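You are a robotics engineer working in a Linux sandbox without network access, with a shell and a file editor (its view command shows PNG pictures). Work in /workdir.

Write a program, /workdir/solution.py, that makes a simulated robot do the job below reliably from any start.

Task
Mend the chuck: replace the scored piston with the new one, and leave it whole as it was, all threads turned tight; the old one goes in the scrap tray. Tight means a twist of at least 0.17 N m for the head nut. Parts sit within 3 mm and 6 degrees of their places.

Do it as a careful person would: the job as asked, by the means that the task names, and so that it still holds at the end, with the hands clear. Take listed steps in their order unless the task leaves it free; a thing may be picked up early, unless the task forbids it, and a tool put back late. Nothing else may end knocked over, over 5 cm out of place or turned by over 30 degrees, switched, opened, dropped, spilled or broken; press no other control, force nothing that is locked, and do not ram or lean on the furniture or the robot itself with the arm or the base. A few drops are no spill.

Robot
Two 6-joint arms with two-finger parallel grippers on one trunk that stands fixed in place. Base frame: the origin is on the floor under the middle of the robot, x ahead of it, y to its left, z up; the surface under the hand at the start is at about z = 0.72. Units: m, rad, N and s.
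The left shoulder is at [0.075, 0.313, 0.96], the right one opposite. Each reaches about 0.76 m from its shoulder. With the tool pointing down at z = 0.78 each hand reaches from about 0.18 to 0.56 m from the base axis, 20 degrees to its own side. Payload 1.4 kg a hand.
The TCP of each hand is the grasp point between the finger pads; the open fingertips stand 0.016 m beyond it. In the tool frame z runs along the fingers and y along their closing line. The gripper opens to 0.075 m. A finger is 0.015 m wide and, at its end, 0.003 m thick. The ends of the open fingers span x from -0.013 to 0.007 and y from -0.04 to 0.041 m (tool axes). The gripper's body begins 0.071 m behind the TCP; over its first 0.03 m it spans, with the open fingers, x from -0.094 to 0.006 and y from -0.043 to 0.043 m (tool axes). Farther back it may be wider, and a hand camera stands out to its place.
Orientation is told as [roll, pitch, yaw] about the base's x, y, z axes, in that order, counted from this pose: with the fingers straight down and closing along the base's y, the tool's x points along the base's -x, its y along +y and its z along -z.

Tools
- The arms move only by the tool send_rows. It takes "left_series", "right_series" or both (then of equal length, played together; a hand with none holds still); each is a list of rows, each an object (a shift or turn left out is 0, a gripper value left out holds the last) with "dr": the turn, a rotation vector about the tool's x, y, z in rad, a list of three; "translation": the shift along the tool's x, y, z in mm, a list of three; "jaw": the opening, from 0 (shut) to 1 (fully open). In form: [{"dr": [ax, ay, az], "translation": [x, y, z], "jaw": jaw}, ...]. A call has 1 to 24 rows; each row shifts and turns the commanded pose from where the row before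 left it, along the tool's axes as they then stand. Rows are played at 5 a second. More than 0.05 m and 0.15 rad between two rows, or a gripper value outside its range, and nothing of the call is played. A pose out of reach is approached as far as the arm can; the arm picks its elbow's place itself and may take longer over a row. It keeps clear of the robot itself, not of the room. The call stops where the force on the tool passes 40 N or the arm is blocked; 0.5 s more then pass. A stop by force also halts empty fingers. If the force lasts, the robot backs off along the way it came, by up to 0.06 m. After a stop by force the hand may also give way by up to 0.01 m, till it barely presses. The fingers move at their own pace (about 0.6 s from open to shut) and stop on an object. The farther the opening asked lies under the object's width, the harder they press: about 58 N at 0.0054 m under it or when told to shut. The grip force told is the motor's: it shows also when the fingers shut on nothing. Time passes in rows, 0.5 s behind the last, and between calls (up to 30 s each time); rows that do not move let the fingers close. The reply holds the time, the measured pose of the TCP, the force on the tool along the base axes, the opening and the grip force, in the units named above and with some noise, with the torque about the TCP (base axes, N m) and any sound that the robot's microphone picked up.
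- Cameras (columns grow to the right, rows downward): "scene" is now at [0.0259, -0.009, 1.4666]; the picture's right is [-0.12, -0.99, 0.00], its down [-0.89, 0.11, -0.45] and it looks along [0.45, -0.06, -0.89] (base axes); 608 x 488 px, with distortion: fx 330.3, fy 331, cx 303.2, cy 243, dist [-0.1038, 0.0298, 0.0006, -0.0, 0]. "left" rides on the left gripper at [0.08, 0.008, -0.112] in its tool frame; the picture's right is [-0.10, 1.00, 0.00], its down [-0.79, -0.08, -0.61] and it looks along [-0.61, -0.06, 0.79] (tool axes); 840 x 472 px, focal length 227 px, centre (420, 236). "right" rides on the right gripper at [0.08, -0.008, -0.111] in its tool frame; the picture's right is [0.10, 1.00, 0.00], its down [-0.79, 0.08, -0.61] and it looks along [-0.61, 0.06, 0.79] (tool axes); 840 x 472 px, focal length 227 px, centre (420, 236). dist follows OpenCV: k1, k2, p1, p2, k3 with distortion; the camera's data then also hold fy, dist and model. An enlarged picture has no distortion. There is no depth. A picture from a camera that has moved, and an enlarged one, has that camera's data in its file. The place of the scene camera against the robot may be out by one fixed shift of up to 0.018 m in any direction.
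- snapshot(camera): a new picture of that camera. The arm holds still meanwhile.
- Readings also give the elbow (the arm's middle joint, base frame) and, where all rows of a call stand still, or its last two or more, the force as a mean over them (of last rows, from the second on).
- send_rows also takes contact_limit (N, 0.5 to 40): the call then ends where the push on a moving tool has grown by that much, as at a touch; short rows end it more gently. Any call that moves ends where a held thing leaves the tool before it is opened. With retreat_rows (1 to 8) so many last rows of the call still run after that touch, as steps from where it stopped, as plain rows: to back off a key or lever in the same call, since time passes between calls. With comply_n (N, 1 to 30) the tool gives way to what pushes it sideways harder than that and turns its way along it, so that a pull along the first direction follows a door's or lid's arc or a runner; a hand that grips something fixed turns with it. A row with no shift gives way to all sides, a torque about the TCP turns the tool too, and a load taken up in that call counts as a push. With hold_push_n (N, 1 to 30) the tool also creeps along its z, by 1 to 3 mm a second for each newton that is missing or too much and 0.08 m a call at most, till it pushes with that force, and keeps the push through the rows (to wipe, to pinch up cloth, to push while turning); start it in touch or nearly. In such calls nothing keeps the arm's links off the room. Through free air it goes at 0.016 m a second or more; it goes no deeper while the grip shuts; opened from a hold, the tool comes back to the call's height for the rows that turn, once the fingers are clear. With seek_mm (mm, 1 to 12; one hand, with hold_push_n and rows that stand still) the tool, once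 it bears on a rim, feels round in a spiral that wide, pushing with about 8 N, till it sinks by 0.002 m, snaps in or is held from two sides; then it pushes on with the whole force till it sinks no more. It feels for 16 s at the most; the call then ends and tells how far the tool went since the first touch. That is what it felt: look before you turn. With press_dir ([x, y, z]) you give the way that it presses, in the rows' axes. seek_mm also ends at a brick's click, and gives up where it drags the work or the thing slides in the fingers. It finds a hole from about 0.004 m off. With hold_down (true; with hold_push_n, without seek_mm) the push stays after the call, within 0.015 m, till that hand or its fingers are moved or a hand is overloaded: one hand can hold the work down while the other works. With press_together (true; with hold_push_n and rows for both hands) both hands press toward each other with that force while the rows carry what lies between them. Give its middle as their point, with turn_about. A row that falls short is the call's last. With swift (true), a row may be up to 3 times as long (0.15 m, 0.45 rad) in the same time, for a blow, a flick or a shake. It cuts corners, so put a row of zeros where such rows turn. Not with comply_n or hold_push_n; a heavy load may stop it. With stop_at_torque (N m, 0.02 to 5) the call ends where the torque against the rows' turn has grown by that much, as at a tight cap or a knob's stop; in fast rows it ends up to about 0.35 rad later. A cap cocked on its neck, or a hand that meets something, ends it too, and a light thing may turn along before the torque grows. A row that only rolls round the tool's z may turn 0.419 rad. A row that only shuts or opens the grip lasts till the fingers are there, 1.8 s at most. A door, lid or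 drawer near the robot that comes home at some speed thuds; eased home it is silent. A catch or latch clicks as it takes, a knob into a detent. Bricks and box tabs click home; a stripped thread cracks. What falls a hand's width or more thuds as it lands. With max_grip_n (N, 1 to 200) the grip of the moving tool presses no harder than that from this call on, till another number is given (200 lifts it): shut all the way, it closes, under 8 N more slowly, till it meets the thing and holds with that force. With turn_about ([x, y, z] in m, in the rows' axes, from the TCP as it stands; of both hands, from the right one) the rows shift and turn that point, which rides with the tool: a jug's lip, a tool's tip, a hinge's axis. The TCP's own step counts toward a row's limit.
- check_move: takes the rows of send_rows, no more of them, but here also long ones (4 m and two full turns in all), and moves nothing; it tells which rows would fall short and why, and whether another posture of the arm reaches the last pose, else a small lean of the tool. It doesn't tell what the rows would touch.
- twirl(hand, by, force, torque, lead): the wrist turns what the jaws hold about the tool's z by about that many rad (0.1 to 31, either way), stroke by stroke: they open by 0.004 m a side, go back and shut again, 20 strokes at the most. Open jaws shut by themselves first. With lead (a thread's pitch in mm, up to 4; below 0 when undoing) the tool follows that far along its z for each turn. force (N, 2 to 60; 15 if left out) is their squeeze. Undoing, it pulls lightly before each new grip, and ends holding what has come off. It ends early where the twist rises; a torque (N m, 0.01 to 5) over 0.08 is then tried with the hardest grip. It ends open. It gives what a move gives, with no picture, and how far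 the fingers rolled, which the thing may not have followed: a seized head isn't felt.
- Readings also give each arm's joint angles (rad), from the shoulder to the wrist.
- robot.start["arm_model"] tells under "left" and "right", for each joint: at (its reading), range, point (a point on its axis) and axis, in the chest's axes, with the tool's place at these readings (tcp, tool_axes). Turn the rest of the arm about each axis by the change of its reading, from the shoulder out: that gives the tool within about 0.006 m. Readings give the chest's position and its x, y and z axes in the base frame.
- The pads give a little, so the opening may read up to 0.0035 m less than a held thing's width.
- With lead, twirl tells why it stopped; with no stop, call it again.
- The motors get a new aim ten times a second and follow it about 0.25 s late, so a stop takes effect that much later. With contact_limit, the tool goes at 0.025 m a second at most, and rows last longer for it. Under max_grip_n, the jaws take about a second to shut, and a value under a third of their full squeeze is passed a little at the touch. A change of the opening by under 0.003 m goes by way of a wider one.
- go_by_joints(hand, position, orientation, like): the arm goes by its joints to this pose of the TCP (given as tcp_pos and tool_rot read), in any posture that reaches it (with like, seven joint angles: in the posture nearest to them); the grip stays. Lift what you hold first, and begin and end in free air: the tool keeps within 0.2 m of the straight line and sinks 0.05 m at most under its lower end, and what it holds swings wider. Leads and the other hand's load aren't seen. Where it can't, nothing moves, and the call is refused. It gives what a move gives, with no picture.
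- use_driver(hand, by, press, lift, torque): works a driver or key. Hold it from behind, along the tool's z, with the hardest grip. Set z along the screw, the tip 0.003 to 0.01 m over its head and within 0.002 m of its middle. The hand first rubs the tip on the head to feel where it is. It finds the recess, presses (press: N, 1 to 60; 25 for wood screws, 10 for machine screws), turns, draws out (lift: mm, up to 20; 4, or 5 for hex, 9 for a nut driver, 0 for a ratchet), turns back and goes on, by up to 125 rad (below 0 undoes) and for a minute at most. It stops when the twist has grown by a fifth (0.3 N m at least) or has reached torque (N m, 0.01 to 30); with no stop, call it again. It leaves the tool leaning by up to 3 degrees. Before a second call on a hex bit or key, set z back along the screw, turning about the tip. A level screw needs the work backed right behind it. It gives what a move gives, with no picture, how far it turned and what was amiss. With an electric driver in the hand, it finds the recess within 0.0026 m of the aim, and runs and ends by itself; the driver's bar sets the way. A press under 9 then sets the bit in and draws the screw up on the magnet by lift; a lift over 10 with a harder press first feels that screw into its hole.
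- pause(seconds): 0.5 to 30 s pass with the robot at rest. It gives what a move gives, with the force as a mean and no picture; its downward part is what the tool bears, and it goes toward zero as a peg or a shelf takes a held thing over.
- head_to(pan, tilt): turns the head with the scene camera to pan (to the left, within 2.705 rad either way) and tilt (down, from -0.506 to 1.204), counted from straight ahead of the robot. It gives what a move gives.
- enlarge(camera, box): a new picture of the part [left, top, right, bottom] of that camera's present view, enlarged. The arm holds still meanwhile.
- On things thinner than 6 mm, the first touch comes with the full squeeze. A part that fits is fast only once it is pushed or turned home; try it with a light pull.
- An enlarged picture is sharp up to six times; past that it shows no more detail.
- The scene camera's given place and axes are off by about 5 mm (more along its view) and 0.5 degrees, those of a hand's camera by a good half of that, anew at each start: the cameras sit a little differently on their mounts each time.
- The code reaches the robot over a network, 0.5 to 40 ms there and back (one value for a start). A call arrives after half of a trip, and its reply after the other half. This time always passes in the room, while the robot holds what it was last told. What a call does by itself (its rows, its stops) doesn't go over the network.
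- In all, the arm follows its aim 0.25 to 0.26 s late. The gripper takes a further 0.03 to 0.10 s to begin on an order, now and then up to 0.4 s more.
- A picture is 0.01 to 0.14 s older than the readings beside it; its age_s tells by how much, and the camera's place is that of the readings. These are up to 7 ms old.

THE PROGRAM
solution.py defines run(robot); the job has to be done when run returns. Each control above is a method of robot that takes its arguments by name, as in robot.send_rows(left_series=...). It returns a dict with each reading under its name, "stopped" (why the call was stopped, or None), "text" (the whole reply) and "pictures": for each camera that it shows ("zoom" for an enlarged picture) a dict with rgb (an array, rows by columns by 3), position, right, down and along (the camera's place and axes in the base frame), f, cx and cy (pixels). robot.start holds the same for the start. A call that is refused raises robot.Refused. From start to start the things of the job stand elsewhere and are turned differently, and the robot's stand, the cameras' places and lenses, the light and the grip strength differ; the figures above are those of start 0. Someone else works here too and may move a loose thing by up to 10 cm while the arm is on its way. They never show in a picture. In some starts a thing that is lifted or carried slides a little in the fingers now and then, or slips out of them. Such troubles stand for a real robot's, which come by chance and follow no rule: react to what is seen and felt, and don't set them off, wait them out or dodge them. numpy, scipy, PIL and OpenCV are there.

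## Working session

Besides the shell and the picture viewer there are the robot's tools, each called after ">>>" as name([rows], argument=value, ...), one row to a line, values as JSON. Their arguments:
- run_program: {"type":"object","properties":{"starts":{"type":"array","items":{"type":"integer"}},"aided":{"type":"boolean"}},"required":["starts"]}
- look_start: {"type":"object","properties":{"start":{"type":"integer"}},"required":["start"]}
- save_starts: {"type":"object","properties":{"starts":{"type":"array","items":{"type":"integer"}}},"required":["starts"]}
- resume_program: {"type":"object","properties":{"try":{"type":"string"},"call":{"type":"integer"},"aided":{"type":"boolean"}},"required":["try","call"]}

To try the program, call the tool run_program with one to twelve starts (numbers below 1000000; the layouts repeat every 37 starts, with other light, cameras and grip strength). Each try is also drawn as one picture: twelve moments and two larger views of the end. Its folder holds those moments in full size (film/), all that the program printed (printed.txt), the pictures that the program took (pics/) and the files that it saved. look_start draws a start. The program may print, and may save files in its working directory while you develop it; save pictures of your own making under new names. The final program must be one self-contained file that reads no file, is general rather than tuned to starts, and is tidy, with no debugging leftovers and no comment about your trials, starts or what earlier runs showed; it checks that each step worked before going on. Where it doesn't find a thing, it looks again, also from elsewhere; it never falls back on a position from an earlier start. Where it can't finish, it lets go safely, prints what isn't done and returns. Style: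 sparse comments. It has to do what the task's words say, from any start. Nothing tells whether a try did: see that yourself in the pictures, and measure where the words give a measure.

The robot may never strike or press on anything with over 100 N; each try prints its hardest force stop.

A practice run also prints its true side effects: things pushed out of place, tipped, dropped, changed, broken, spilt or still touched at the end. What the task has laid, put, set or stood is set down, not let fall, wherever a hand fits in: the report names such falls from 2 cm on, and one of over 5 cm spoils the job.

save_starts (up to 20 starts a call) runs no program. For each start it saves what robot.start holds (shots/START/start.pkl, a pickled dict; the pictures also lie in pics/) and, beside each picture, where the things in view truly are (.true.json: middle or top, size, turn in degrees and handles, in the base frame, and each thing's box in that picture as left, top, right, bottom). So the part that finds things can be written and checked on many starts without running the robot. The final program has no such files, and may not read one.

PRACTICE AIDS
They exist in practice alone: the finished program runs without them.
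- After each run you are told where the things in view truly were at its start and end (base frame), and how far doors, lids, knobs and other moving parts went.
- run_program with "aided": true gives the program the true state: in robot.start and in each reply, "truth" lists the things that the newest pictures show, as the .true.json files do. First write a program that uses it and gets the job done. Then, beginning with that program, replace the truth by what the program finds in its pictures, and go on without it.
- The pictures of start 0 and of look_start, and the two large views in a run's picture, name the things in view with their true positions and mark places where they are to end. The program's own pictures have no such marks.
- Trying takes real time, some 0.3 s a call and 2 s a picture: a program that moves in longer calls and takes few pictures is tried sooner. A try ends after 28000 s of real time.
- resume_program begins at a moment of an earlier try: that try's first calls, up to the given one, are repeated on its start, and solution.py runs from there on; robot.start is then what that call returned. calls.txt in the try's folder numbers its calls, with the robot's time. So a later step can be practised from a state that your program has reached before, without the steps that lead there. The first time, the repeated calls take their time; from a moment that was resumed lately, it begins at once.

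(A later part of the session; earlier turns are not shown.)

```bash
cd /workdir && ls && ls src exp runs && cat src/a_geom.py src/b_vision.py
```

```text
cal6.pkl
dev.py
exp
finger.pkl
mk.sh
model0.py
mont.py
pics
runs
shots
solution.py
src
start0
t1.py
t2.py
t3.py
t4.py
t5.py
tab.py
exp:
base.py
e1.py
e2.py
e3.py
e4.py
e5.py
log.py

runs:
003_start8
004_start0
005_start0
006_start0
006_start1
006_start23
006_start4
006_start5
006_start9
007_start0
008_start0

src:
a_geom.py
b2_parts.py
b_vision.py
c_kin.py
d_arm.py
import cv2
import numpy as np
from scipy.spatial.transform import Rotation

# Lengths are in mm and poses are 4x4 matrices; the robot's metres are converted at its calls.
DOWN = np.diag([-1.0, 1.0, -1.0])
UP = np.array([0.0, 0.0, 1.0])
DEG = np.pi / 180


def rot(vector):
    return cv2.Rodrigues(np.array(vector, float))[0]


def rotvec(matrix):
    return Rotation.from_matrix(matrix).as_rotvec()


def pose(position=(0, 0, 0), axes=None):
    T = np.eye(4)
    T[:3, 3] = position
    if axes is not None:
        T[:3, :3] = axes
    return T


def upright(position, yaw=0.0):
    return pose(position, rot(UP * yaw))


def inv(T):
    return pose(-T[:3, :3].T @ T[:3, 3], T[:3, :3].T)


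def apply(T, points):
    return np.asarray(points, float) @ T[:3, :3].T + T[:3, 3]


def nudged(T, step):
    """T shifted by step[:3] and turned about its own origin by step[3:], in the outer axes."""
    return pose(T[:3, 3] + step[:3], rot(step[3:]) @ T[:3, :3])


def gap(A, B):
    """The step that nudges B to A."""
    return np.r_[A[:3, 3] - B[:3, 3], rotvec(A[:3, :3] @ B[:3, :3].T)]


def raised(T, height):
    return pose(T[:3, 3] + UP * height, T[:3, :3])


def norm(v):
    return np.linalg.norm(v, axis=-1)


def wrap(angle, period=2 * np.pi):
    return (angle + period / 2) % period - period / 2


def yaw_of(T):
    return np.arctan2(T[1, 0], T[0, 0])


def tilt_of(T):
    return np.arccos(np.clip(T[2, 2], -1, 1))
# ---------------------------------------------------------------- shapes and their edges

MIX = np.array([[0.3, 0.5, 0.2], [2.0, -2.0, 0.0], [1.0, 1.0, -2.0]], np.float32).T


def tone(rgb):
    """Log brightness and two log colour ratios: steps in these ignore exposure and colour cast."""
    return np.log(np.asarray(rgb, np.float32) + 14) @ MIX


class Solid:
    """A convex upright prism: the corners of a polygon (or one point), rounded off by a radius."""

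    def __init__(self, stuff, corners, radius, z0, z1, rims=(0, 1), spacing=None):
        self.stuff, self.radius, self.z = stuff, radius, (z0, z1)
        self.corners = np.array(corners, float).reshape(-1, 2)
        self.round = len(self.corners) == 1
        spacing = spacing or (1.6 if self.round else 3.0)
        if self.round:
            a = np.linspace(0, 2 * np.pi, max(10, int(6.3 * radius / spacing)), endpoint=False)
            out = np.c_[np.cos(a), np.sin(a)]
            outline = self.corners + radius * out
        else:
            outline, out, facets = [], [], []
            for p, q in zip(self.corners, np.roll(self.corners, -1, 0)):
                n = max(1, int(norm(q - p) / spacing))
                side = np.array([q[1] - p[1], p[0] - q[0]]) / norm(q - p)
                outline += [p + (q - p) * (k + 0.5) / n + radius * side for k in range(n)]
                out += [side] * n
                facets.append(side)
            if radius:
                facets += [(np.cos(a), np.sin(a)) for a in np.radians([30, 60, 120, 150, 210, 240, 300, 330])]
            outline, out, self.facets = np.array(outline), np.array(out), np.array(facets)
            self.offsets = (self.facets @ self.corners.T).max(1) + radius
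        along = np.c_[-out[:, 1], out[:, 0], np.zeros(len(out))]
        self.points = np.vstack([np.zeros((0, 3))] + [np.c_[outline, np.full(len(out), self.z[k])] for k in rims])
        self.along = np.tile(along, (len(rims), 1))
        n = int((z1 - z0) / spacing)
        self.levels = z0 + (z1 - z0) * (np.arange(n) + 0.5) / max(n, 1)

    def edges(self, eye):
        d = self.corners - eye[:2]
        if not len(self.levels) or norm(d).min() <= self.radius + 0.1:
            return self.points, self.along
        middle = np.arctan2(*d.mean(0)[::-1])
        bearing = middle + wrap(np.arctan2(d[:, 1], d[:, 0]) - middle)
        points = [self.points]
        for sign in (1, -1):
            graze = bearing + sign * np.arcsin(self.radius / norm(d))
            k = np.argmax(sign * graze)
            xy = self.corners[k] + sign * self.radius * np.array([-np.sin(graze[k]), np.cos(graze[k])])
            points.append(np.c_[np.tile(xy, (len(self.levels), 1)), self.levels])
        return np.vstack(points), np.vstack([self.along, np.tile(UP, (2 * len(self.levels), 1))])

    def hit(self, eye, rays):
        """Depth at which each ray enters (inf for a miss), and whether it does so through the side."""
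        with np.errstate(divide='ignore', invalid='ignore'):
            ta, tb = (self.z[0] - eye[2]) / rays[:, 2], (self.z[1] - eye[2]) / rays[:, 2]
            if self.round:
                o, d = eye[:2] - self.corners[0], rays[:, :2]
                a, b = (d * d).sum(1), d @ o
                root = np.sqrt(b * b - a * (o @ o - self.radius ** 2))
                enter, leave = (-b - root) / a, (-b + root) / a
            else:
                rate = rays[:, :2] @ self.facets.T
                t = (self.offsets - self.facets @ eye[:2]) / rate
                enter, leave = np.where(rate < 0, t, -np.inf).max(1), np.where(rate >= 0, t, np.inf).min(1)
            flat = np.minimum(ta, tb)
            first = np.maximum(enter, flat)
            inside = (first < np.minimum(leave, np.maximum(ta, tb))) & (first > 0)
        return np.where(inside, first, np.inf), enter > flat


def disc(stuff, diameter, z0, z1, at=(0, 0), **more):
    return Solid(stuff, [at], diameter / 2, z0, z1, **more)


def slab(stuff, length, width, radius, z0, z1, at=(0, 0), **more):
    corners = np.array([(1, 1), (-1, 1), (-1, -1), (1, -1)]) * (length / 2 - radius, width / 2 - radius)
    return Solid(stuff, corners + at, radius, z0, z1, **more)


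def hole(diameter, z, at=(0, 0), stuff='hole'):
    return disc(stuff, diameter, z - 0.03, z + 0.03, at, rims=(1,), spacing=1.2)


class Shot:
    """A picture without distortion; T is the camera's pose in the frame that things are told in."""

    def __init__(self, picture, T=None):
        self.rgb = np.asarray(picture['rgb'], np.uint8)
        self.f, self.centre = float(picture['f']), np.array([picture['cx'], picture['cy']]) - 0.5
        self.T = camera_pose(picture) if T is None else T
        self.size = np.array(self.rgb.shape[1::-1])
        self.smooth = cv2.GaussianBlur(self.rgb.astype(np.float32), (0, 0), 0.7)
        self.tone = tone(self.smooth)
        self.hidden = np.zeros(self.rgb.shape[:2], np.uint8)

    def project(self, points):
        p = apply(inv(self.T), points)
        return self.centre + self.f * p[..., :2] / np.maximum(p[..., 2:], 1.0)

    def rays(self, pixels):
        flat = (np.asarray(pixels, float) - self.centre) / self.f
        return np.concatenate([flat, np.ones(flat.shape[:-1] + (1,))], -1) @ self.T[:3, :3].T

    def on_level(self, pixels, z):
        rays = self.rays(pixels)
        return self.T[:3, 3] + rays * (z - self.T[2, 3]) / rays[..., 2:]

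    def shows(self, pixels, border=4):
        inside = np.all((pixels > border) & (pixels < self.size - 1 - border), -1)
        at = np.clip(np.nan_to_num(pixels), 0, self.size - 1).astype(int)
        return inside & (self.hidden[at[..., 1], at[..., 0]] == 0)


def camera_pose(picture):
    axes = Rotation.from_matrix(np.array([picture['right'], picture['down'], picture['along']], float).T)
    return pose(np.array(picture['position']) * 1000, axes.as_matrix())


def sample(image, pixels):
    pixels = np.ascontiguousarray(pixels, np.float32)
    return cv2.remap(image, pixels, None, cv2.INTER_LINEAR, borderMode=cv2.BORDER_REPLICATE)


def cast(shot, bodies, pixels):
    """For each pixel the depth, a number for the face that it shows, and that face's row of LOOKS."""
    rays = shot.rays(pixels)
    depth = np.full(len(rays), np.inf)
    face, look = np.full(len(rays), -2), np.zeros(len(rays), int)
    count = 0
    for solids, T in bodies:
        eye, local = apply(inv(T), shot.T[:3, 3]), rays @ T[:3, :3]
        for solid in solids:
            t, side = solid.hit(eye, local)
            nearer = t < depth
            depth[nearer] = t[nearer]
            face[nearer] = 2 * count + side[nearer]
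            look[nearer] = 2 * STUFF_ROW[solid.stuff] + side[nearer]
            count += 1
    return depth, face, look


class Outline:
    """The edge points of a body that a shot should show, each with the step in tone expected across it."""

    def __init__(self, shot, solids, T, others=()):
        eye = apply(inv(T), shot.T[:3, 3])
        found = [solid.edges(eye) for solid in solids]
        points, along = np.vstack([e[0] for e in found]), np.vstack([e[1] for e in found])
        owner = np.repeat(np.arange(len(solids)), [len(e[0]) for e in found])
        pixels = shot.project(apply(T, points))
        tangent = shot.project(apply(T, points + 0.1 * along)) - pixels
        depth = apply(inv(shot.T) @ T, points)[:, 2]
        scale = shot.f / np.maximum(depth, 1.0)
        keep = shot.shows(pixels) & (depth > 20) & (norm(tangent) > 0.025 * scale)
        normal = tangent[:, ::-1] * (1, -1) / np.maximum(norm(tangent), 1e-9)[:, None]
        points, owner, pixels, normal, depth, scale = (v[keep] for v in (points, owner, pixels, normal, depth, scale))
        aside = normal * np.maximum(0.4 * scale, 1.5)[:, None]
        deep, face, look = (v.reshape(2, -1) for v in cast(shot, [(solids, T), *others], np.vstack([pixels + aside, pixels - aside])))
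        own = face // 2 == owner
        flush = (look[0] == look[1]) & (abs(deep[0] - deep[1]) < 2)
        keep = ~flush & (face[0] != face[1]) & np.any(own & (abs(deep - depth) < 5), 0) & np.all(own | (deep > depth - 2.5), 0)
        self.points, self.owner, self.pixels, self.normal = points[keep], owner[keep], pixels[keep], normal[keep]
        self.look = look[:, keep]
        plus, minus = LOOKS[self.look[0]], LOOKS[self.look[1]]
        self.step = plus[:, :3] - minus[:, :3]
        self.spread = np.sqrt(plus[:, 3:] ** 2 + minus[:, 3:] ** 2 + (0.35 * self.step) ** 2)

    def likeness(self, steps, faint=0.09):
        """How well measured steps (points x places x 3) suit each edge point, from 0 to 1."""
        power = (steps * steps).sum(-1)
        misfit = (((steps - 0.85 * self.step[:, None]) / self.spread[:, None]) ** 2).sum(-1)
        return power ** 2 / (power ** 2 + faint ** 4) / (1 + misfit / 5) ** 2

    def candidates(self, shot, reach):
        """Offsets along each normal at which the picture has an edge, and their likeness."""
        t = np.arange(-reach - 4, reach + 5)
        line = self.pixels[:, None] + t[None, :, None] * self.normal[:, None]
        tangent = (self.normal[:, ::-1] * (1, -1))[:, None]
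        colours = sum(sample(shot.smooth, line + k * tangent) for k in (-1.5, 0, 1.5)) / 3
        slope, profile = norm((colours[:, 4:-2] - colours[:, 2:-4]) @ MIX), tone(colours)
        steps = (profile[:, 6:-2] + profile[:, 7:-1] - profile[:, 2:-6] - profile[:, 1:-7]) / 2
        left, mid, right = slope[:, :-2], slope[:, 1:-1], slope[:, 2:]
        peak = (mid > left) & (mid >= right) & shot.shows(line[:, 4:-4])
        offset = t[4:-4] + np.where(peak, 0.5 * (left - right) / np.minimum(left - 2 * mid + right, -1e-6), 0)
        return offset, self.likeness(steps) * peak * mid ** 2 / (mid ** 2 + 3.5 ** 2)

    def scan(self, shot, reach, stride):
        """Mean likeness for each shift of the whole outline on a grid: the shifts and their scores."""
        grid = np.arange(-(reach // stride), reach // stride + 1) * stride
        shifts = np.stack(np.meshgrid(grid, grid), -1).reshape(-1, 2).astype(np.float32)
        shifts = shifts[norm(shifts) <= reach]
        soft = cv2.GaussianBlur(shot.tone, (0, 0), 0.4 * stride)
        at = self.pixels.astype(np.float32)[:, None] + shifts
        aside = (self.normal * (1.5 + 0.5 * stride)).astype(np.float32)[:, None]
        return shifts, self.likeness(sample(soft, at + aside) - sample(soft, at - aside)).mean(0)


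def stiffness(shift, turn):
    """Information matrix of a pose known to within these mm and degrees (one value or one per axis)."""
    return np.diag(1 / np.r_[np.ones(3) * shift, np.ones(3) * turn * DEG] ** 2)


class Fit:
    """Pose T of a body, drawn from a guess onto the edges in one or more shots."""

    def __init__(self, shots, solids, guess, prior, others=(), search=0.0, slack=1.5, trace=Outline):
        self.T, self.score, self.count, self.info = guess, 0.0, 0, np.zeros((6, 6))
        scale = [s.f / max(apply(inv(s.T), guess[:3, 3])[2], 50.0) for s in shots]
        if search:
            self.slide(shots[0], trace(shots[0], solids, guess, others), search * scale[0], prior)
        for wide in (slack, slack / 2.5, 0.0):
            self.outlines = [trace(s, solids, self.T, others) for s in shots]
            self.count = sum(len(o.points) for o in self.outlines)
            if self.count < 12:
                self.score = 0.0
                return
            seen = [(s, o, max(wide * k, 1.3)) for s, o, k in zip(shots, self.outlines, scale) if len(o.points)]
            found = [o.candidates(s, int(2.5 * blur + 2)) for s, o, blur in seen]
            for shrink in (1, 1, 0.85, 0.7, 0.6, 0.6):
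                self.info, pull, total = np.zeros((6, 6)), np.zeros(6), 0.0
                for (s, o, blur), (offset, like) in zip(seen, found):
                    J, moved = self.linear(s, o)
                    miss = offset - moved[:, None]
                    w = like * np.exp(-0.5 * (miss / max(blur * shrink, 1.1)) ** 2)
                    o.miss = (w * miss).sum(1) / (w.sum(1) + 1e-9)
                    o.weight = w.sum(1) / (w.sum(1) + 0.15)
                    self.info += J.T @ (J * o.weight[:, None]) / blur ** 2
                    pull += J.T @ (o.weight * o.miss) / blur ** 2
                    total += o.weight.sum()
                self.T = nudged(self.T, np.linalg.solve(self.info + prior, pull + prior @ gap(guess, self.T)))
            self.score = total / self.count

    def linear(self, shot, outline):
        """How far each edge point moves along its normal for a nudge of the body, and how far it has."""
        world = apply(self.T, outline.points)
        p = apply(inv(shot.T), world)
        n = outline.normal
        g = np.c_[n, -(n * p[:, :2]).sum(1) / p[:, 2]] * (shot.f / p[:, 2:]) @ shot.T[:3, :3].T
        return np.c_[g, np.cross(world - self.T[:3, 3], g)], ((shot.project(world) - outline.pixels) * n).sum(1)

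    def slide(self, shot, outline, reach, prior):
        if len(outline.points) >= 12:
            shifts, scores = outline.scan(shot, reach, max(2, int(reach / 14)))
            best = shifts[np.argmax(scores * (1 - 0.15 * (norm(shifts) / reach) ** 2))]
            J = self.linear(shot, outline)[0][:, :3]
            step = np.linalg.solve(J.T @ J / len(J) + prior[:3, :3], J.T @ (outline.normal @ best) / len(J))
            self.T = nudged(self.T, np.r_[step, 0, 0, 0])
```

```bash
cd /workdir && cat src/b2_parts.py src/c_kin.py src/d_arm.py
```

```text
# ---------------------------------------------------------------- the parts

# Colour of the top and of the side, and how much brightness and hue vary.
STUFF = {
    'table': ((205, 185, 145), (205, 185, 145), 0.25, 0.08),
    'black': ((40, 38, 33), (35, 33, 28), 0.3, 0.1),
    'body': ((120, 130, 90), (100, 103, 66), 0.25, 0.1),
    'label': ((165, 152, 127), (165, 152, 127), 0.2, 0.08),
    'gasket': ((110, 42, 34), (88, 35, 27), 0.25, 0.2),
    'head': ((80, 80, 64), (64, 59, 42), 0.25, 0.1),
    'steel': ((185, 170, 146), (150, 132, 100), 0.4, 0.12),
    'rust': ((120, 90, 62), (110, 80, 52), 0.4, 0.2),
    'brass': ((190, 150, 75), (160, 120, 50), 0.4, 0.2),
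    'ring': ((45, 55, 75), (45, 55, 75), 0.3, 0.3),
    'hole': ((35, 30, 22), (35, 30, 22), 0.6, 0.2),
    'finger': ((55, 52, 47), (55, 52, 47), 0.3, 0.1),
}
STUFF_ROW = {name: k for k, name in enumerate(STUFF)}
LOOKS = np.array([[*tone(v[side]), v[2], v[3], v[3]] for v in STUFF.values() for side in (0, 1)], np.float32)

TABLE = 720.0
STUDS = [(-45.0, 0.0), (45.0, 0.0)]
SIGNS = [(1, 1), (-1, 1), (-1, -1), (1, -1)]
BODY = [slab('black', 148.9, 78.4, 1.5, 0, 8.4), slab('body', 112.2, 44.6, 3, 8.4, 66.3),
        slab('label', 60.1, 0.2, 0, 21.6, 50, (0, -22.3)), hole(25, 66.3),
        *[disc('steel', 9.1, 8.4, 11.7, (66.35 * a, 31.25 * b)) for a, b in SIGNS],
        *[disc('steel', 6, 66.3, 108, at, rims=(0,)) for at in STUDS]]
GASKET = [slab('gasket', 116, 48, 3, 0, 4.7), hole(18, 4.7), *[hole(8, 4.7, at) for at in STUDS]]
JAW = np.array([(16.6, 0), (26.9, 0), (26.9, 12.8), (11.25, 12.8)])
HEAD = [slab('head', 112, 44, 3, 0, 26), hole(11.9, 26), *[hole(7.5, 26, at) for at in STUDS],
        *[Solid('black', (JAW * (a, b))[::a * b], 0, 26, 34) for a, b in SIGNS]]
NUT = [disc('steel', 25.05, 8.5, 17.7), disc('steel', 13, 0, 8.5, rims=(0,)), hole(6.8, 17.7)]
BUSH = [disc('brass', 24, 4, 16), hole(11, 16)]


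def piston(stuff):
    return [disc(stuff, 24, 0, 16), disc('ring', 24.1, 3.5, 6), disc('ring', 24.1, 10, 12.5),
            disc(stuff, 10, 16, 42.5, rims=(0,)), disc(stuff, 7.2, 42.5, 44, rims=(1,))]


# The outline of a finger as its own hand's camera sees it, from the pad's far edge round the tip.
FINGER = np.array([(-30.7, 0.05, -21.2), (-24.7, 0.05, -9.7), (-17.6, 0.05, 1.6), (-11.3, 0.05, 9.1), (-4.2, 0.05, 16.4),
                   (7.5, 0.05, 15.25), (6.17, 0.6, 15.38), (6.17, 2.0, 15.38), (6.18, 2.94, 13.87), (6.27, 4.82, 3.32),
                   (6.37, 6.92, -8.75), (6.4, 7.83, -12.77), (6.5, 12.84, -24.84), (6.6, 17.82, -36.91),
                   (6.67, 21.2, -44.95), (6.72, 23.03, -50.99)])
FINGER_SAMPLES = (5, 5, 5, 5, 5, 0, 5, 0, 10, 10, 3, 10, 10, 6, 4)
TIP = 16.0


class FingerOutline(Outline):
    def __init__(self, shot, corners, T, others=()):
        spans = list(zip(corners[:-1], corners[1:], FINGER_SAMPLES))
        points = np.array([a + (b - a) * (k + 0.5) / n for a, b, n in spans for k in range(n)]) + (0, shot.width / 2, 0)
        along = np.array([(b - a) / norm(b - a) for a, b, n in spans for _ in range(n)])
        points, along = np.vstack([points, points * (1, -1, 1)]), np.vstack([along, along * (-1, 1, -1)])
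        pixels = shot.project(apply(T, points))
        tangent = shot.project(apply(T, points + 0.1 * along)) - pixels
        keep = shot.shows(pixels)
        self.points, self.pixels = points[keep], pixels[keep]
        self.normal = (tangent[:, ::-1] * (1, -1) / norm(tangent)[:, None])[keep]
        step = LOOKS[0, :3] - LOOKS[2 * STUFF_ROW['finger'], :3]
        self.step, self.spread = np.tile(step, (keep.sum(), 1)), np.tile((0.6, 0.4, 0.4), (keep.sum(), 1))
# ---------------------------------------------------------------- kinematics

class Chain:
    """An arm's six joints, as the robot's own model tells them."""
    JOINTS = [0, 1, 3, 4, 5, 6]

    def __init__(self, start, side):
        model = start['arm_model'][side]
        chest = pose(np.array(start['chest position']) * 1000)
        self.at, self.range = np.array(model['at'])[self.JOINTS], np.array(model['range'])[self.JOINTS]
        self.points = apply(chest, np.array(model['point'])[self.JOINTS] * 1000)
        axes = np.array(model['axis'])[self.JOINTS]
        self.axes = axes / norm(axes)[:, None]
        tool_axes = Rotation.from_matrix(np.array(model['tool_axes']).T).as_matrix()
        self.tool = chest @ pose(np.array(model['tcp']) * 1000, tool_axes)

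    def frames(self, q):
        """The tool's pose, and a point on each joint's axis with its direction."""
        T, points, axes = np.eye(4), [], []
        for p, a, turn in zip(self.points, self.axes, q - self.at):
            points.append(apply(T, p))
            axes.append(T[:3, :3] @ a)
            R = rot(a * turn)
            T = T @ pose(p - R @ p, R)
        return T @ self.tool, np.array(points), np.array(axes)

    def forward(self, q):
        T, points, axes = self.frames(q)
        return T, np.c_[np.cross(axes, T[:3, 3] - points), axes].T

    def solve(self, goal, q):
        """The joint angles that come nearest to a pose of the tool, and whether they reach it."""
        weight = np.r_[1, 1, 1, 200, 200, 200.0]
        for _ in range(15):
            T, J = self.forward(q)
            miss, J = gap(goal, T) * weight, J * weight[:, None]
            if norm(miss) < 0.05:
                return q, True
            step = np.linalg.solve(J.T @ J + 20 * np.eye(6), J.T @ miss)
            q = np.clip(q + step / max(1, abs(step).max() / 0.5), *self.range.T)
        return q, False
# ---------------------------------------------------------------- an arm

MOUNTS = {'left': pose((80.1, 7.85, -111.1), rot(np.radians([-28.45, -31.38, 91.75]))),
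          'right': pose((80.1, -7.85, -111.1), rot(np.radians([-30.57, -27.75, 81.09])))}
OPEN = 75.0


class Trouble(Exception):
    """A step did not work."""


class Arm:
    """Moves a hand to true poses, learning from its camera how far the motors' readings are out."""
    PLAY = np.radians([0.145, 0, 0, 0, 0.06, 0.02])
    MIDDLE = np.array([0.35, 0.6, 1.5, 1.1, 1.57, 0.0])
    # Joint offsets, their sine and cosine terms, sag, the base's shift, and the tool's shift and turn.
    DOUBT = np.r_[[2.5 * DEG] * 6, [1.0 * DEG] * 12, [1.5 * DEG] * 3, 15, 15, 3, 1, 1, 2, [0.25 * DEG] * 3]

    def __init__(self, robot, side):
        self.robot, self.side = robot, side
        self.chain, self.mount = Chain(robot.start, side), MOUNTS[side]
        self.lens = robot.start['pictures'][side]
        self.info, self.pull = np.diag(1 / self.DOUBT ** 2), np.zeros(len(self.DOUBT))
        self.errors = np.zeros(len(self.DOUBT))
        self.links = self.chain.at
        self.fix_at, self.fix_rest = self.chain.tool, np.zeros(6)
        self.take(robot.start)
        self.aim = self.read

    def take(self, reply):
        told = {key[len(self.side) + 1:]: value for key, value in reply.items() if key.startswith(self.side + '_')}
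        self.read = pose(np.array(told['tcp_pos']) * 1000, Rotation.from_euler('xyz', told['tool_rot']).as_matrix() @ DOWN)
        self.q = np.array(told['joint angles'])[Chain.JOINTS]
        self.links = np.clip(self.links, self.q - self.PLAY, self.q + self.PLAY)
        self.force, self.moment = np.array(told['force']), np.array(told['moment'])
        self.width, self.squeeze = told['grip_width'] * 1000, told['finger_force']

    def call(self, name, **arguments):
        reply = getattr(self.robot, name)(**arguments)
        self.take(reply)
        return reply

    def error_terms(self, q):
        T, points, axes = self.chain.frames(q)
        J = np.c_[np.cross(axes, T[:3, 3] - points), axes].T
        load = (np.cross(apply(T, (-44, 0, -130)) - points, -UP) * axes).sum(1) / 1000
        off = q - self.MIDDLE
        return np.hstack([J, J * np.sin(off), J * (np.cos(off) - 1), (J * load)[:, 1:4], np.eye(6)[:, :3], np.kron(np.eye(2), T[:3, :3])])

    def error(self, read, q):
        terms, away = self.error_terms(q), gap(read, self.fix_at)
        fresh = np.exp(-(norm(away[:3]) / 100) ** 2 - (norm(away[3:]) / 0.8) ** 2)
        return terms @ self.errors + terms[:, :6] @ (self.links - self.q) + fresh * self.fix_rest

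    @property
    def T(self):
        """The best guess of the tool's true pose."""
        return nudged(self.read, self.error(self.read, self.q))

    def learn(self, true, doubt):
        terms = self.error_terms(self.q)
        seen = gap(true, self.read) - terms[:, :6] @ (self.links - self.q)
        scatter = np.linalg.inv(stiffness(0.7, 0.15))
        away = gap(self.read, self.fix_at)
        news = np.clip(norm(away[:3]) / 30 + norm(away[3:]) / 0.3, 0.1, 1)
        weight = news * np.linalg.inv(doubt + scatter)
        self.info += terms.T @ weight @ terms
        self.pull += terms.T @ weight @ seen
        self.errors = np.linalg.solve(self.info, self.pull)
        self.fix_at, self.fix_rest = self.read, scatter @ np.linalg.solve(doubt + scatter, seen - terms @ self.errors)

    def doubt(self):
        terms = self.error_terms(self.q)
        return terms @ np.linalg.solve(self.info, terms.T) + np.linalg.inv(stiffness(1.0, 0.25))

    def reading_for(self, goal, q=None):
        """The reading and the joint angles at which the tool truly has this pose; the angles are None out of reach."""
        read, q = goal, self.q if q is None else q
        for _ in range(3):
            read = nudged(goal, -self.error(read, q))
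            q, reached = self.chain.solve(read, q)
        return read, q if reached else None

    def play(self, aims, jaw=None, rest=0, **options):
        """Send the aim through these poses, one row each."""
        rows, last = [], self.aim
        for aim in aims:
            step = inv(last) @ aim
            rows.append({'translation': step[:3, 3].tolist(), 'dr': rotvec(step[:3, :3]).tolist()})
            last = aim
        rows += [{'translation': [0, 0, 0]} for _ in range(rest)]
        if jaw is not None:
            rows[0]['jaw'] = float(np.clip(jaw / OPEN, 0, 1))
        for first in range(0, len(rows), 24):
            reply = self.call('send_rows', **{self.side + '_series': rows[first:first + 24]}, **options)
            if reply['stopped']:
                self.aim = self.read
                return reply['stopped']
        self.aim = self.read if 'hold_push_n' in options or 'comply_n' in options else last
        return None

    def go(self, *goals, pace=35.0, **options):
        """Go along straight lines through these true poses; tells why it stopped short, if it did."""
        aims, last, q = [], self.aim, self.q
        for goal in goals:
            read, found = self.reading_for(goal, q)
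            step, q = gap(read, last), q if found is None else found
            n = int(max(norm(step[:3]) / pace, norm(step[3:]) / 0.14)) + 1
            aims += [nudged(last, step * (k + 1) / n) for k in range(n)]
            last = read
        return self.play(aims, **options)

    def shift(self, step, rows=1, **options):
        step = np.r_[step, 0, 0, 0][:6]
        return self.play([nudged(self.aim, step * (k + 1) / rows) for k in range(rows)], **options)

    def settle(self, goal, within=0.5, tries=8):
        """Work against the joints' friction until the tool rests at the goal."""
        for _ in range(tries):
            miss = gap(goal, self.T)
            if norm(miss[:2]) < within and abs(miss[2]) < 2 * within and norm(miss[3:]) < 1.2 * within * DEG:
                return True
            aim = self.aim
            self.shift(0.8 * miss / max(1, norm(miss[:3]) / 10, norm(miss[3:]) / 0.1))
            self.aim = nudged(self.aim, 0.3 * gap(aim, self.aim))
        return False

    def jaws(self, width, **options):
        return self.play([], jaw=width, rest=1, **options)

    def look(self, points, margin=6):
        """An enlarged picture of these points from the hand's camera, or None if they are out of its view."""
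        p = apply(inv(self.T @ self.mount), points)
        pixels = p[:, :2] / np.maximum(p[:, 2:], 10) * self.lens['f'] + (self.lens['cx'], self.lens['cy'])
        low, high = np.maximum(pixels.min(0) - margin, 0), np.minimum(pixels.max(0) + margin, self.lens['rgb'].shape[1::-1])
        if np.any(high - low < 12):
            return None
        reply = self.robot.enlarge(camera=self.side, box=[int(v) for v in (*low, *high)])
        shot = Shot(reply['pictures']['zoom'], self.mount)
        shot.width = self.width
        finger = np.vstack([(-45, 0, -50), FINGER, (7, 25, -75), (-45, 0, -75)]) + (0, self.width / 2, 0)
        palm = np.array([(-45, -75, -18), (-45, 75, -18), (10, 75, -160), (10, -75, -160)])
        for outline in (finger, finger * (1, -1, 1), palm):
            cv2.fillPoly(shot.hidden, [shot.project(outline).astype(np.int32)], 1)
        shot.hidden = cv2.dilate(shot.hidden, np.ones((9, 9), np.uint8))
        shot.T = self.T @ self.mount
        return shot

    def find_mount(self):
        """Measure where the camera sits from the fingers that it sees."""
        shots = []
        for width in (20, OPEN):
            self.jaws(width)
            shot = self.look(apply(self.T, [(6, y, z) for y in (-48, 48) for z in (22, -40)]))
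            shot.T, shot.hidden = self.mount, shot.hidden * 0
            shots.append(shot)
        fit = Fit(shots, FINGER, np.eye(4), stiffness(4, 0.3), search=9, slack=3, trace=FingerOutline)
        if fit.score > 0.45:
            self.mount = inv(fit.T) @ self.mount
        return fit
```

```bash
cd /workdir && cat exp/log.py exp/e5.py mk.sh dev.py mont.py tab.py; wc -l model0.py
```

```text
import pickle, time
np.set_printoptions(precision=2,suppress=True,linewidth=200)
U=np.array([1,1,1,DEG,DEG,DEG])
class Spy:
    def __init__(s,robot): s.r=robot; s.start=robot.start; s.Refused=robot.Refused; s.log=[]; s.truth=robot.start.get('truth')
    def __getattr__(s,name):
        def f(**k):
            r=getattr(s.r,name)(**k); s.last=r; s.truth=r.get('truth')
            s.log.append((len(s.log)+1,name,k,{a:b for a,b in r.items() if a!='pictures'}))
            extra=[l for l in r['text'].split('\n') if not l.startswith(('left_','right_','t:','chest','head pan','left joints','right joints','taken')) and 'times; it has' not in l]
            if (extra and name not in('enlarge','snapshot')) or r['stopped']: print('   #',len(s.log),name,r.get('t'),r['stopped'],extra)
            return r
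        return f
def show(a,tag=''):
    print(len(a.robot.log),tag,'T',a.T[:3,3].round(1),'aim-read',(gap(a.aim,a.read)/U).round(1),'F',a.force,'M',a.moment,'w %.1f %.0f'%(a.width,a.squeeze))
def truth(robot,*names):
    print('   TRUTH',[(t['name'],t['centre'],t['yaw'],t['tilt']) for t in robot.truth if any(n in t['name'] for n in names)])
def fix(arm,solids,C,others=(),search=0):
    box=apply(C,[(a*(75 if z==0 else 58),b*(39 if z==0 else 22),z) for a,b in SIGNS for z in(0,115)])
    shot=arm.look(box,margin=6+search)
    T=arm.T; X=np.eye(6); r=C[:3,3]-T[:3,3]; X[:3,3:]=np.cross(np.eye(3),r).T
    f=Fit([shot],solids,C,np.linalg.inv(X@arm.doubt()@X.T*4),others,search=search,slack=3 if search>5 else 1.5)
    true=C@inv(f.T)@T; Xi=np.linalg.inv(X)
    print('  fix %.2f %d'%(f.score,f.count),gap(true,T)/U)
    if f.score>.45: arm.learn(true,Xi@np.linalg.inv(f.info/4+stiffness(50,20))@Xi.T)
    shot.T=arm.T@arm.mount
    return shot
def hand(p,yaw): return pose(p,rot(UP*yaw)@DOWN)
def run(robot):
    import sys
    s=Spy(robot); old=sys.stdout; sys.stdout=open('out.txt','w',buffering=1)
    try: exp(s)
    finally: pickle.dump(s.log,open('log.pkl','wb')); sys.stdout=old
def moved(solids,d):
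    import copy
    out=[]
    for s in solids:
        s=copy.copy(s); s.corners=s.corners+d[:2]; s.z=(s.z[0]+d[2],s.z[1]+d[2]); s.points=s.points+d; s.levels=s.levels+d[2]
        if not s.round: s.offsets=s.offsets+s.facets@d[:2]
        out.append(s)
    return out
def begin(robot):
    t=[t for t in robot.start['truth'] if t['name']=='jaw head'][0]
    C=upright([t['centre'][0]*1000,t['centre'][1]*1000,720],t['yaw']*DEG); a=Arm(robot,'left' if C[1,3]>0 else 'right')
    y0=yaw_of(C)+np.pi/2
    a.go(hand(apply(C,(0,-130,270)),y0),hand(apply(C,(0,-130,200)),y0))
    f=a.find_mount(); print('mount',f.score,gap(f.T,np.eye(4))/U)
    W=BODY+moved(GASKET,np.array([0,0,66.3]))+moved(HEAD,np.array([0,0,71]))+moved(NUT,np.array([45,0,97]))+moved(NUT,np.array([-45,0,97]))
    for k,(p,yaw) in enumerate([((0,-60,160),0),((0,-20,160),.8),((0,-20,160),-1.2),((0,-10,160),-.3)]):
        a.go(hand(apply(C,p),y0+yaw)); fix(a,W,C,search=25 if k==0 else 8)
    return a,C,y0,W
def see(a,shot,solids,guess,others,prior=None,search=0,tag=''):
    f=Fit([shot],solids,guess,stiffness(3,(3,3,.01)) if prior is None else prior,others,search=search)
    print('  see',tag,'%.2f %d'%(f.score,f.count),f.T[:3,3],f.T[:2,2]/DEG); return f
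def exp(robot):
    a,C,y0,W=begin(robot); W=W[:-3]
    lo,hi=y0-1.9,y0+1.24
    g=hand(apply(C,(-45,0,140)),lo); a.go(g,jaw=34); fix(a,W,C); a.settle(g); s=fix(a,W,C)
    N=C@pose((-45,0,97)); z=817
    for k in range(14):
        g=hand([*N[:2,3],z+10+TIP],lo); a.go(g,pace=8); a.settle(g,.8); s=fix(a,W,C); f=see(a,s,NUT,pose([*N[:2,3],z]),[(W,C)]); truth(robot,'nut')
        a.jaws(0); show(a,'shut')
        a.go(*[hand([*N[:2,3],z+10+TIP+.75*t],lo+(hi-lo)*t) for t in np.linspace(0,1,9)[1:]]); show(a,'turned')
        s=fix(a,W,C); f=see(a,s,NUT,pose([*N[:2,3],z+.75]),[(W,C)]); z=f.T[2,3]; truth(robot,'nut')
        if z>826: break
        a.jaws(33); show(a,'open')
        a.go(*[hand([*N[:2,3],z+11+TIP],hi-(hi-lo)*t) for t in np.linspace(0,1,9)[1:]]); show(a,'back')
#!/bin/bash
cat src/a_geom.py src/b_vision.py src/b2_parts.py src/c_kin.py src/d_arm.py exp/log.py "$@" > solution.py
import json,glob,pickle,sys
from PIL import Image
def load(path):
    p=json.load(open(path[:-4]+'.json')); p['rgb']=np.array(Image.open(path).convert('RGB')); return p
def draw(shot,outl,k=1,crop=None):
    im=cv2.resize(shot.rgb,None,fx=k,fy=k,interpolation=cv2.INTER_CUBIC)
    for o in outl:
        w=getattr(o,'weight',np.ones(len(o.pixels)))
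        for p,a in zip(o.pixels,w):
            cv2.circle(im,tuple((((p+.5)*k-.5)*16).astype(int)),12,(0,255,0) if a>.5 else (255,255,0) if a>.25 else (255,0,255),-1,cv2.LINE_AA,4)
    if crop:
        P=np.vstack([o.pixels for o in outl]); a=np.maximum(P.min(0)-crop,0)*k;b=(P.max(0)+crop)*k
        im=im[int(a[1]):int(b[1]),int(a[0]):int(b[0])]
    return im
def sheet(ims,out,cols=2):
    w=max(i.shape[1] for i in ims);h=max(i.shape[0] for i in ims)
    m=np.zeros((h*((len(ims)+cols-1)//cols),w*cols,3),np.uint8)
    for k,i in enumerate(ims): m[h*(k//cols):h*(k//cols)+i.shape[0],w*(k%cols):w*(k%cols)+i.shape[1]]=i
    Image.fromarray(m).save(out)
np.set_printoptions(precision=2,suppress=True,linewidth=170)
import sys
from PIL import Image, ImageDraw
def mont(out, cols, scale, files):
    ims=[Image.open(f).convert('RGB') for f in files]
    ims=[i.resize((int(i.width*scale),int(i.height*scale)),Image.LANCZOS) for i in ims]
    w=max(i.width for i in ims);h=max(i.height for i in ims)
    rows=(len(ims)+cols-1)//cols
    m=Image.new('RGB',(w*cols,h*rows))
    d=ImageDraw.Draw(m)
    for k,i in enumerate(ims):
        m.paste(i,(w*(k%cols),h*(k//cols)))
        d.text((w*(k%cols)+3,h*(k//cols)+3),'/'.join(files[k].split('/')[-3:]).replace('/pics',''),fill=(255,255,0))
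    m.save(out)
if __name__=='__main__':
    mont(sys.argv[1],int(sys.argv[2]),float(sys.argv[3]),sys.argv[4:])
import json,pickle
for s in range(37):
    T={}
    for c in ['scene','left','right']:
        for t in json.load(open(f'shots/{s}/pics/000_{c}.true.json'))['things']:
            if 'centre' in t and 'yaw' in t: T[t['name']]=t
    d=pickle.load(open(f'shots/{s}/start.pkl','rb'))
    f=lambda n: ('%6.3f %6.3f %5.3f %4d'%(*T[n]['centre'],T[n]['yaw'])) if n in T else ' '*24
    print('%2d'%s,'H',f('jaw head'),'|N',f('new piston'),'|S',f('scrap tray'),'|B',f('blue piston tray'),'|L',f('leaflet'), d['left_tcp_pos'],d['right_tcp_pos'],d['pictures']['left']['f'], set(T)-{'jaw head','new piston','scrap tray','blue piston tray','leaflet','head nut','head gasket','spray bottle'})
61 model0.py
```

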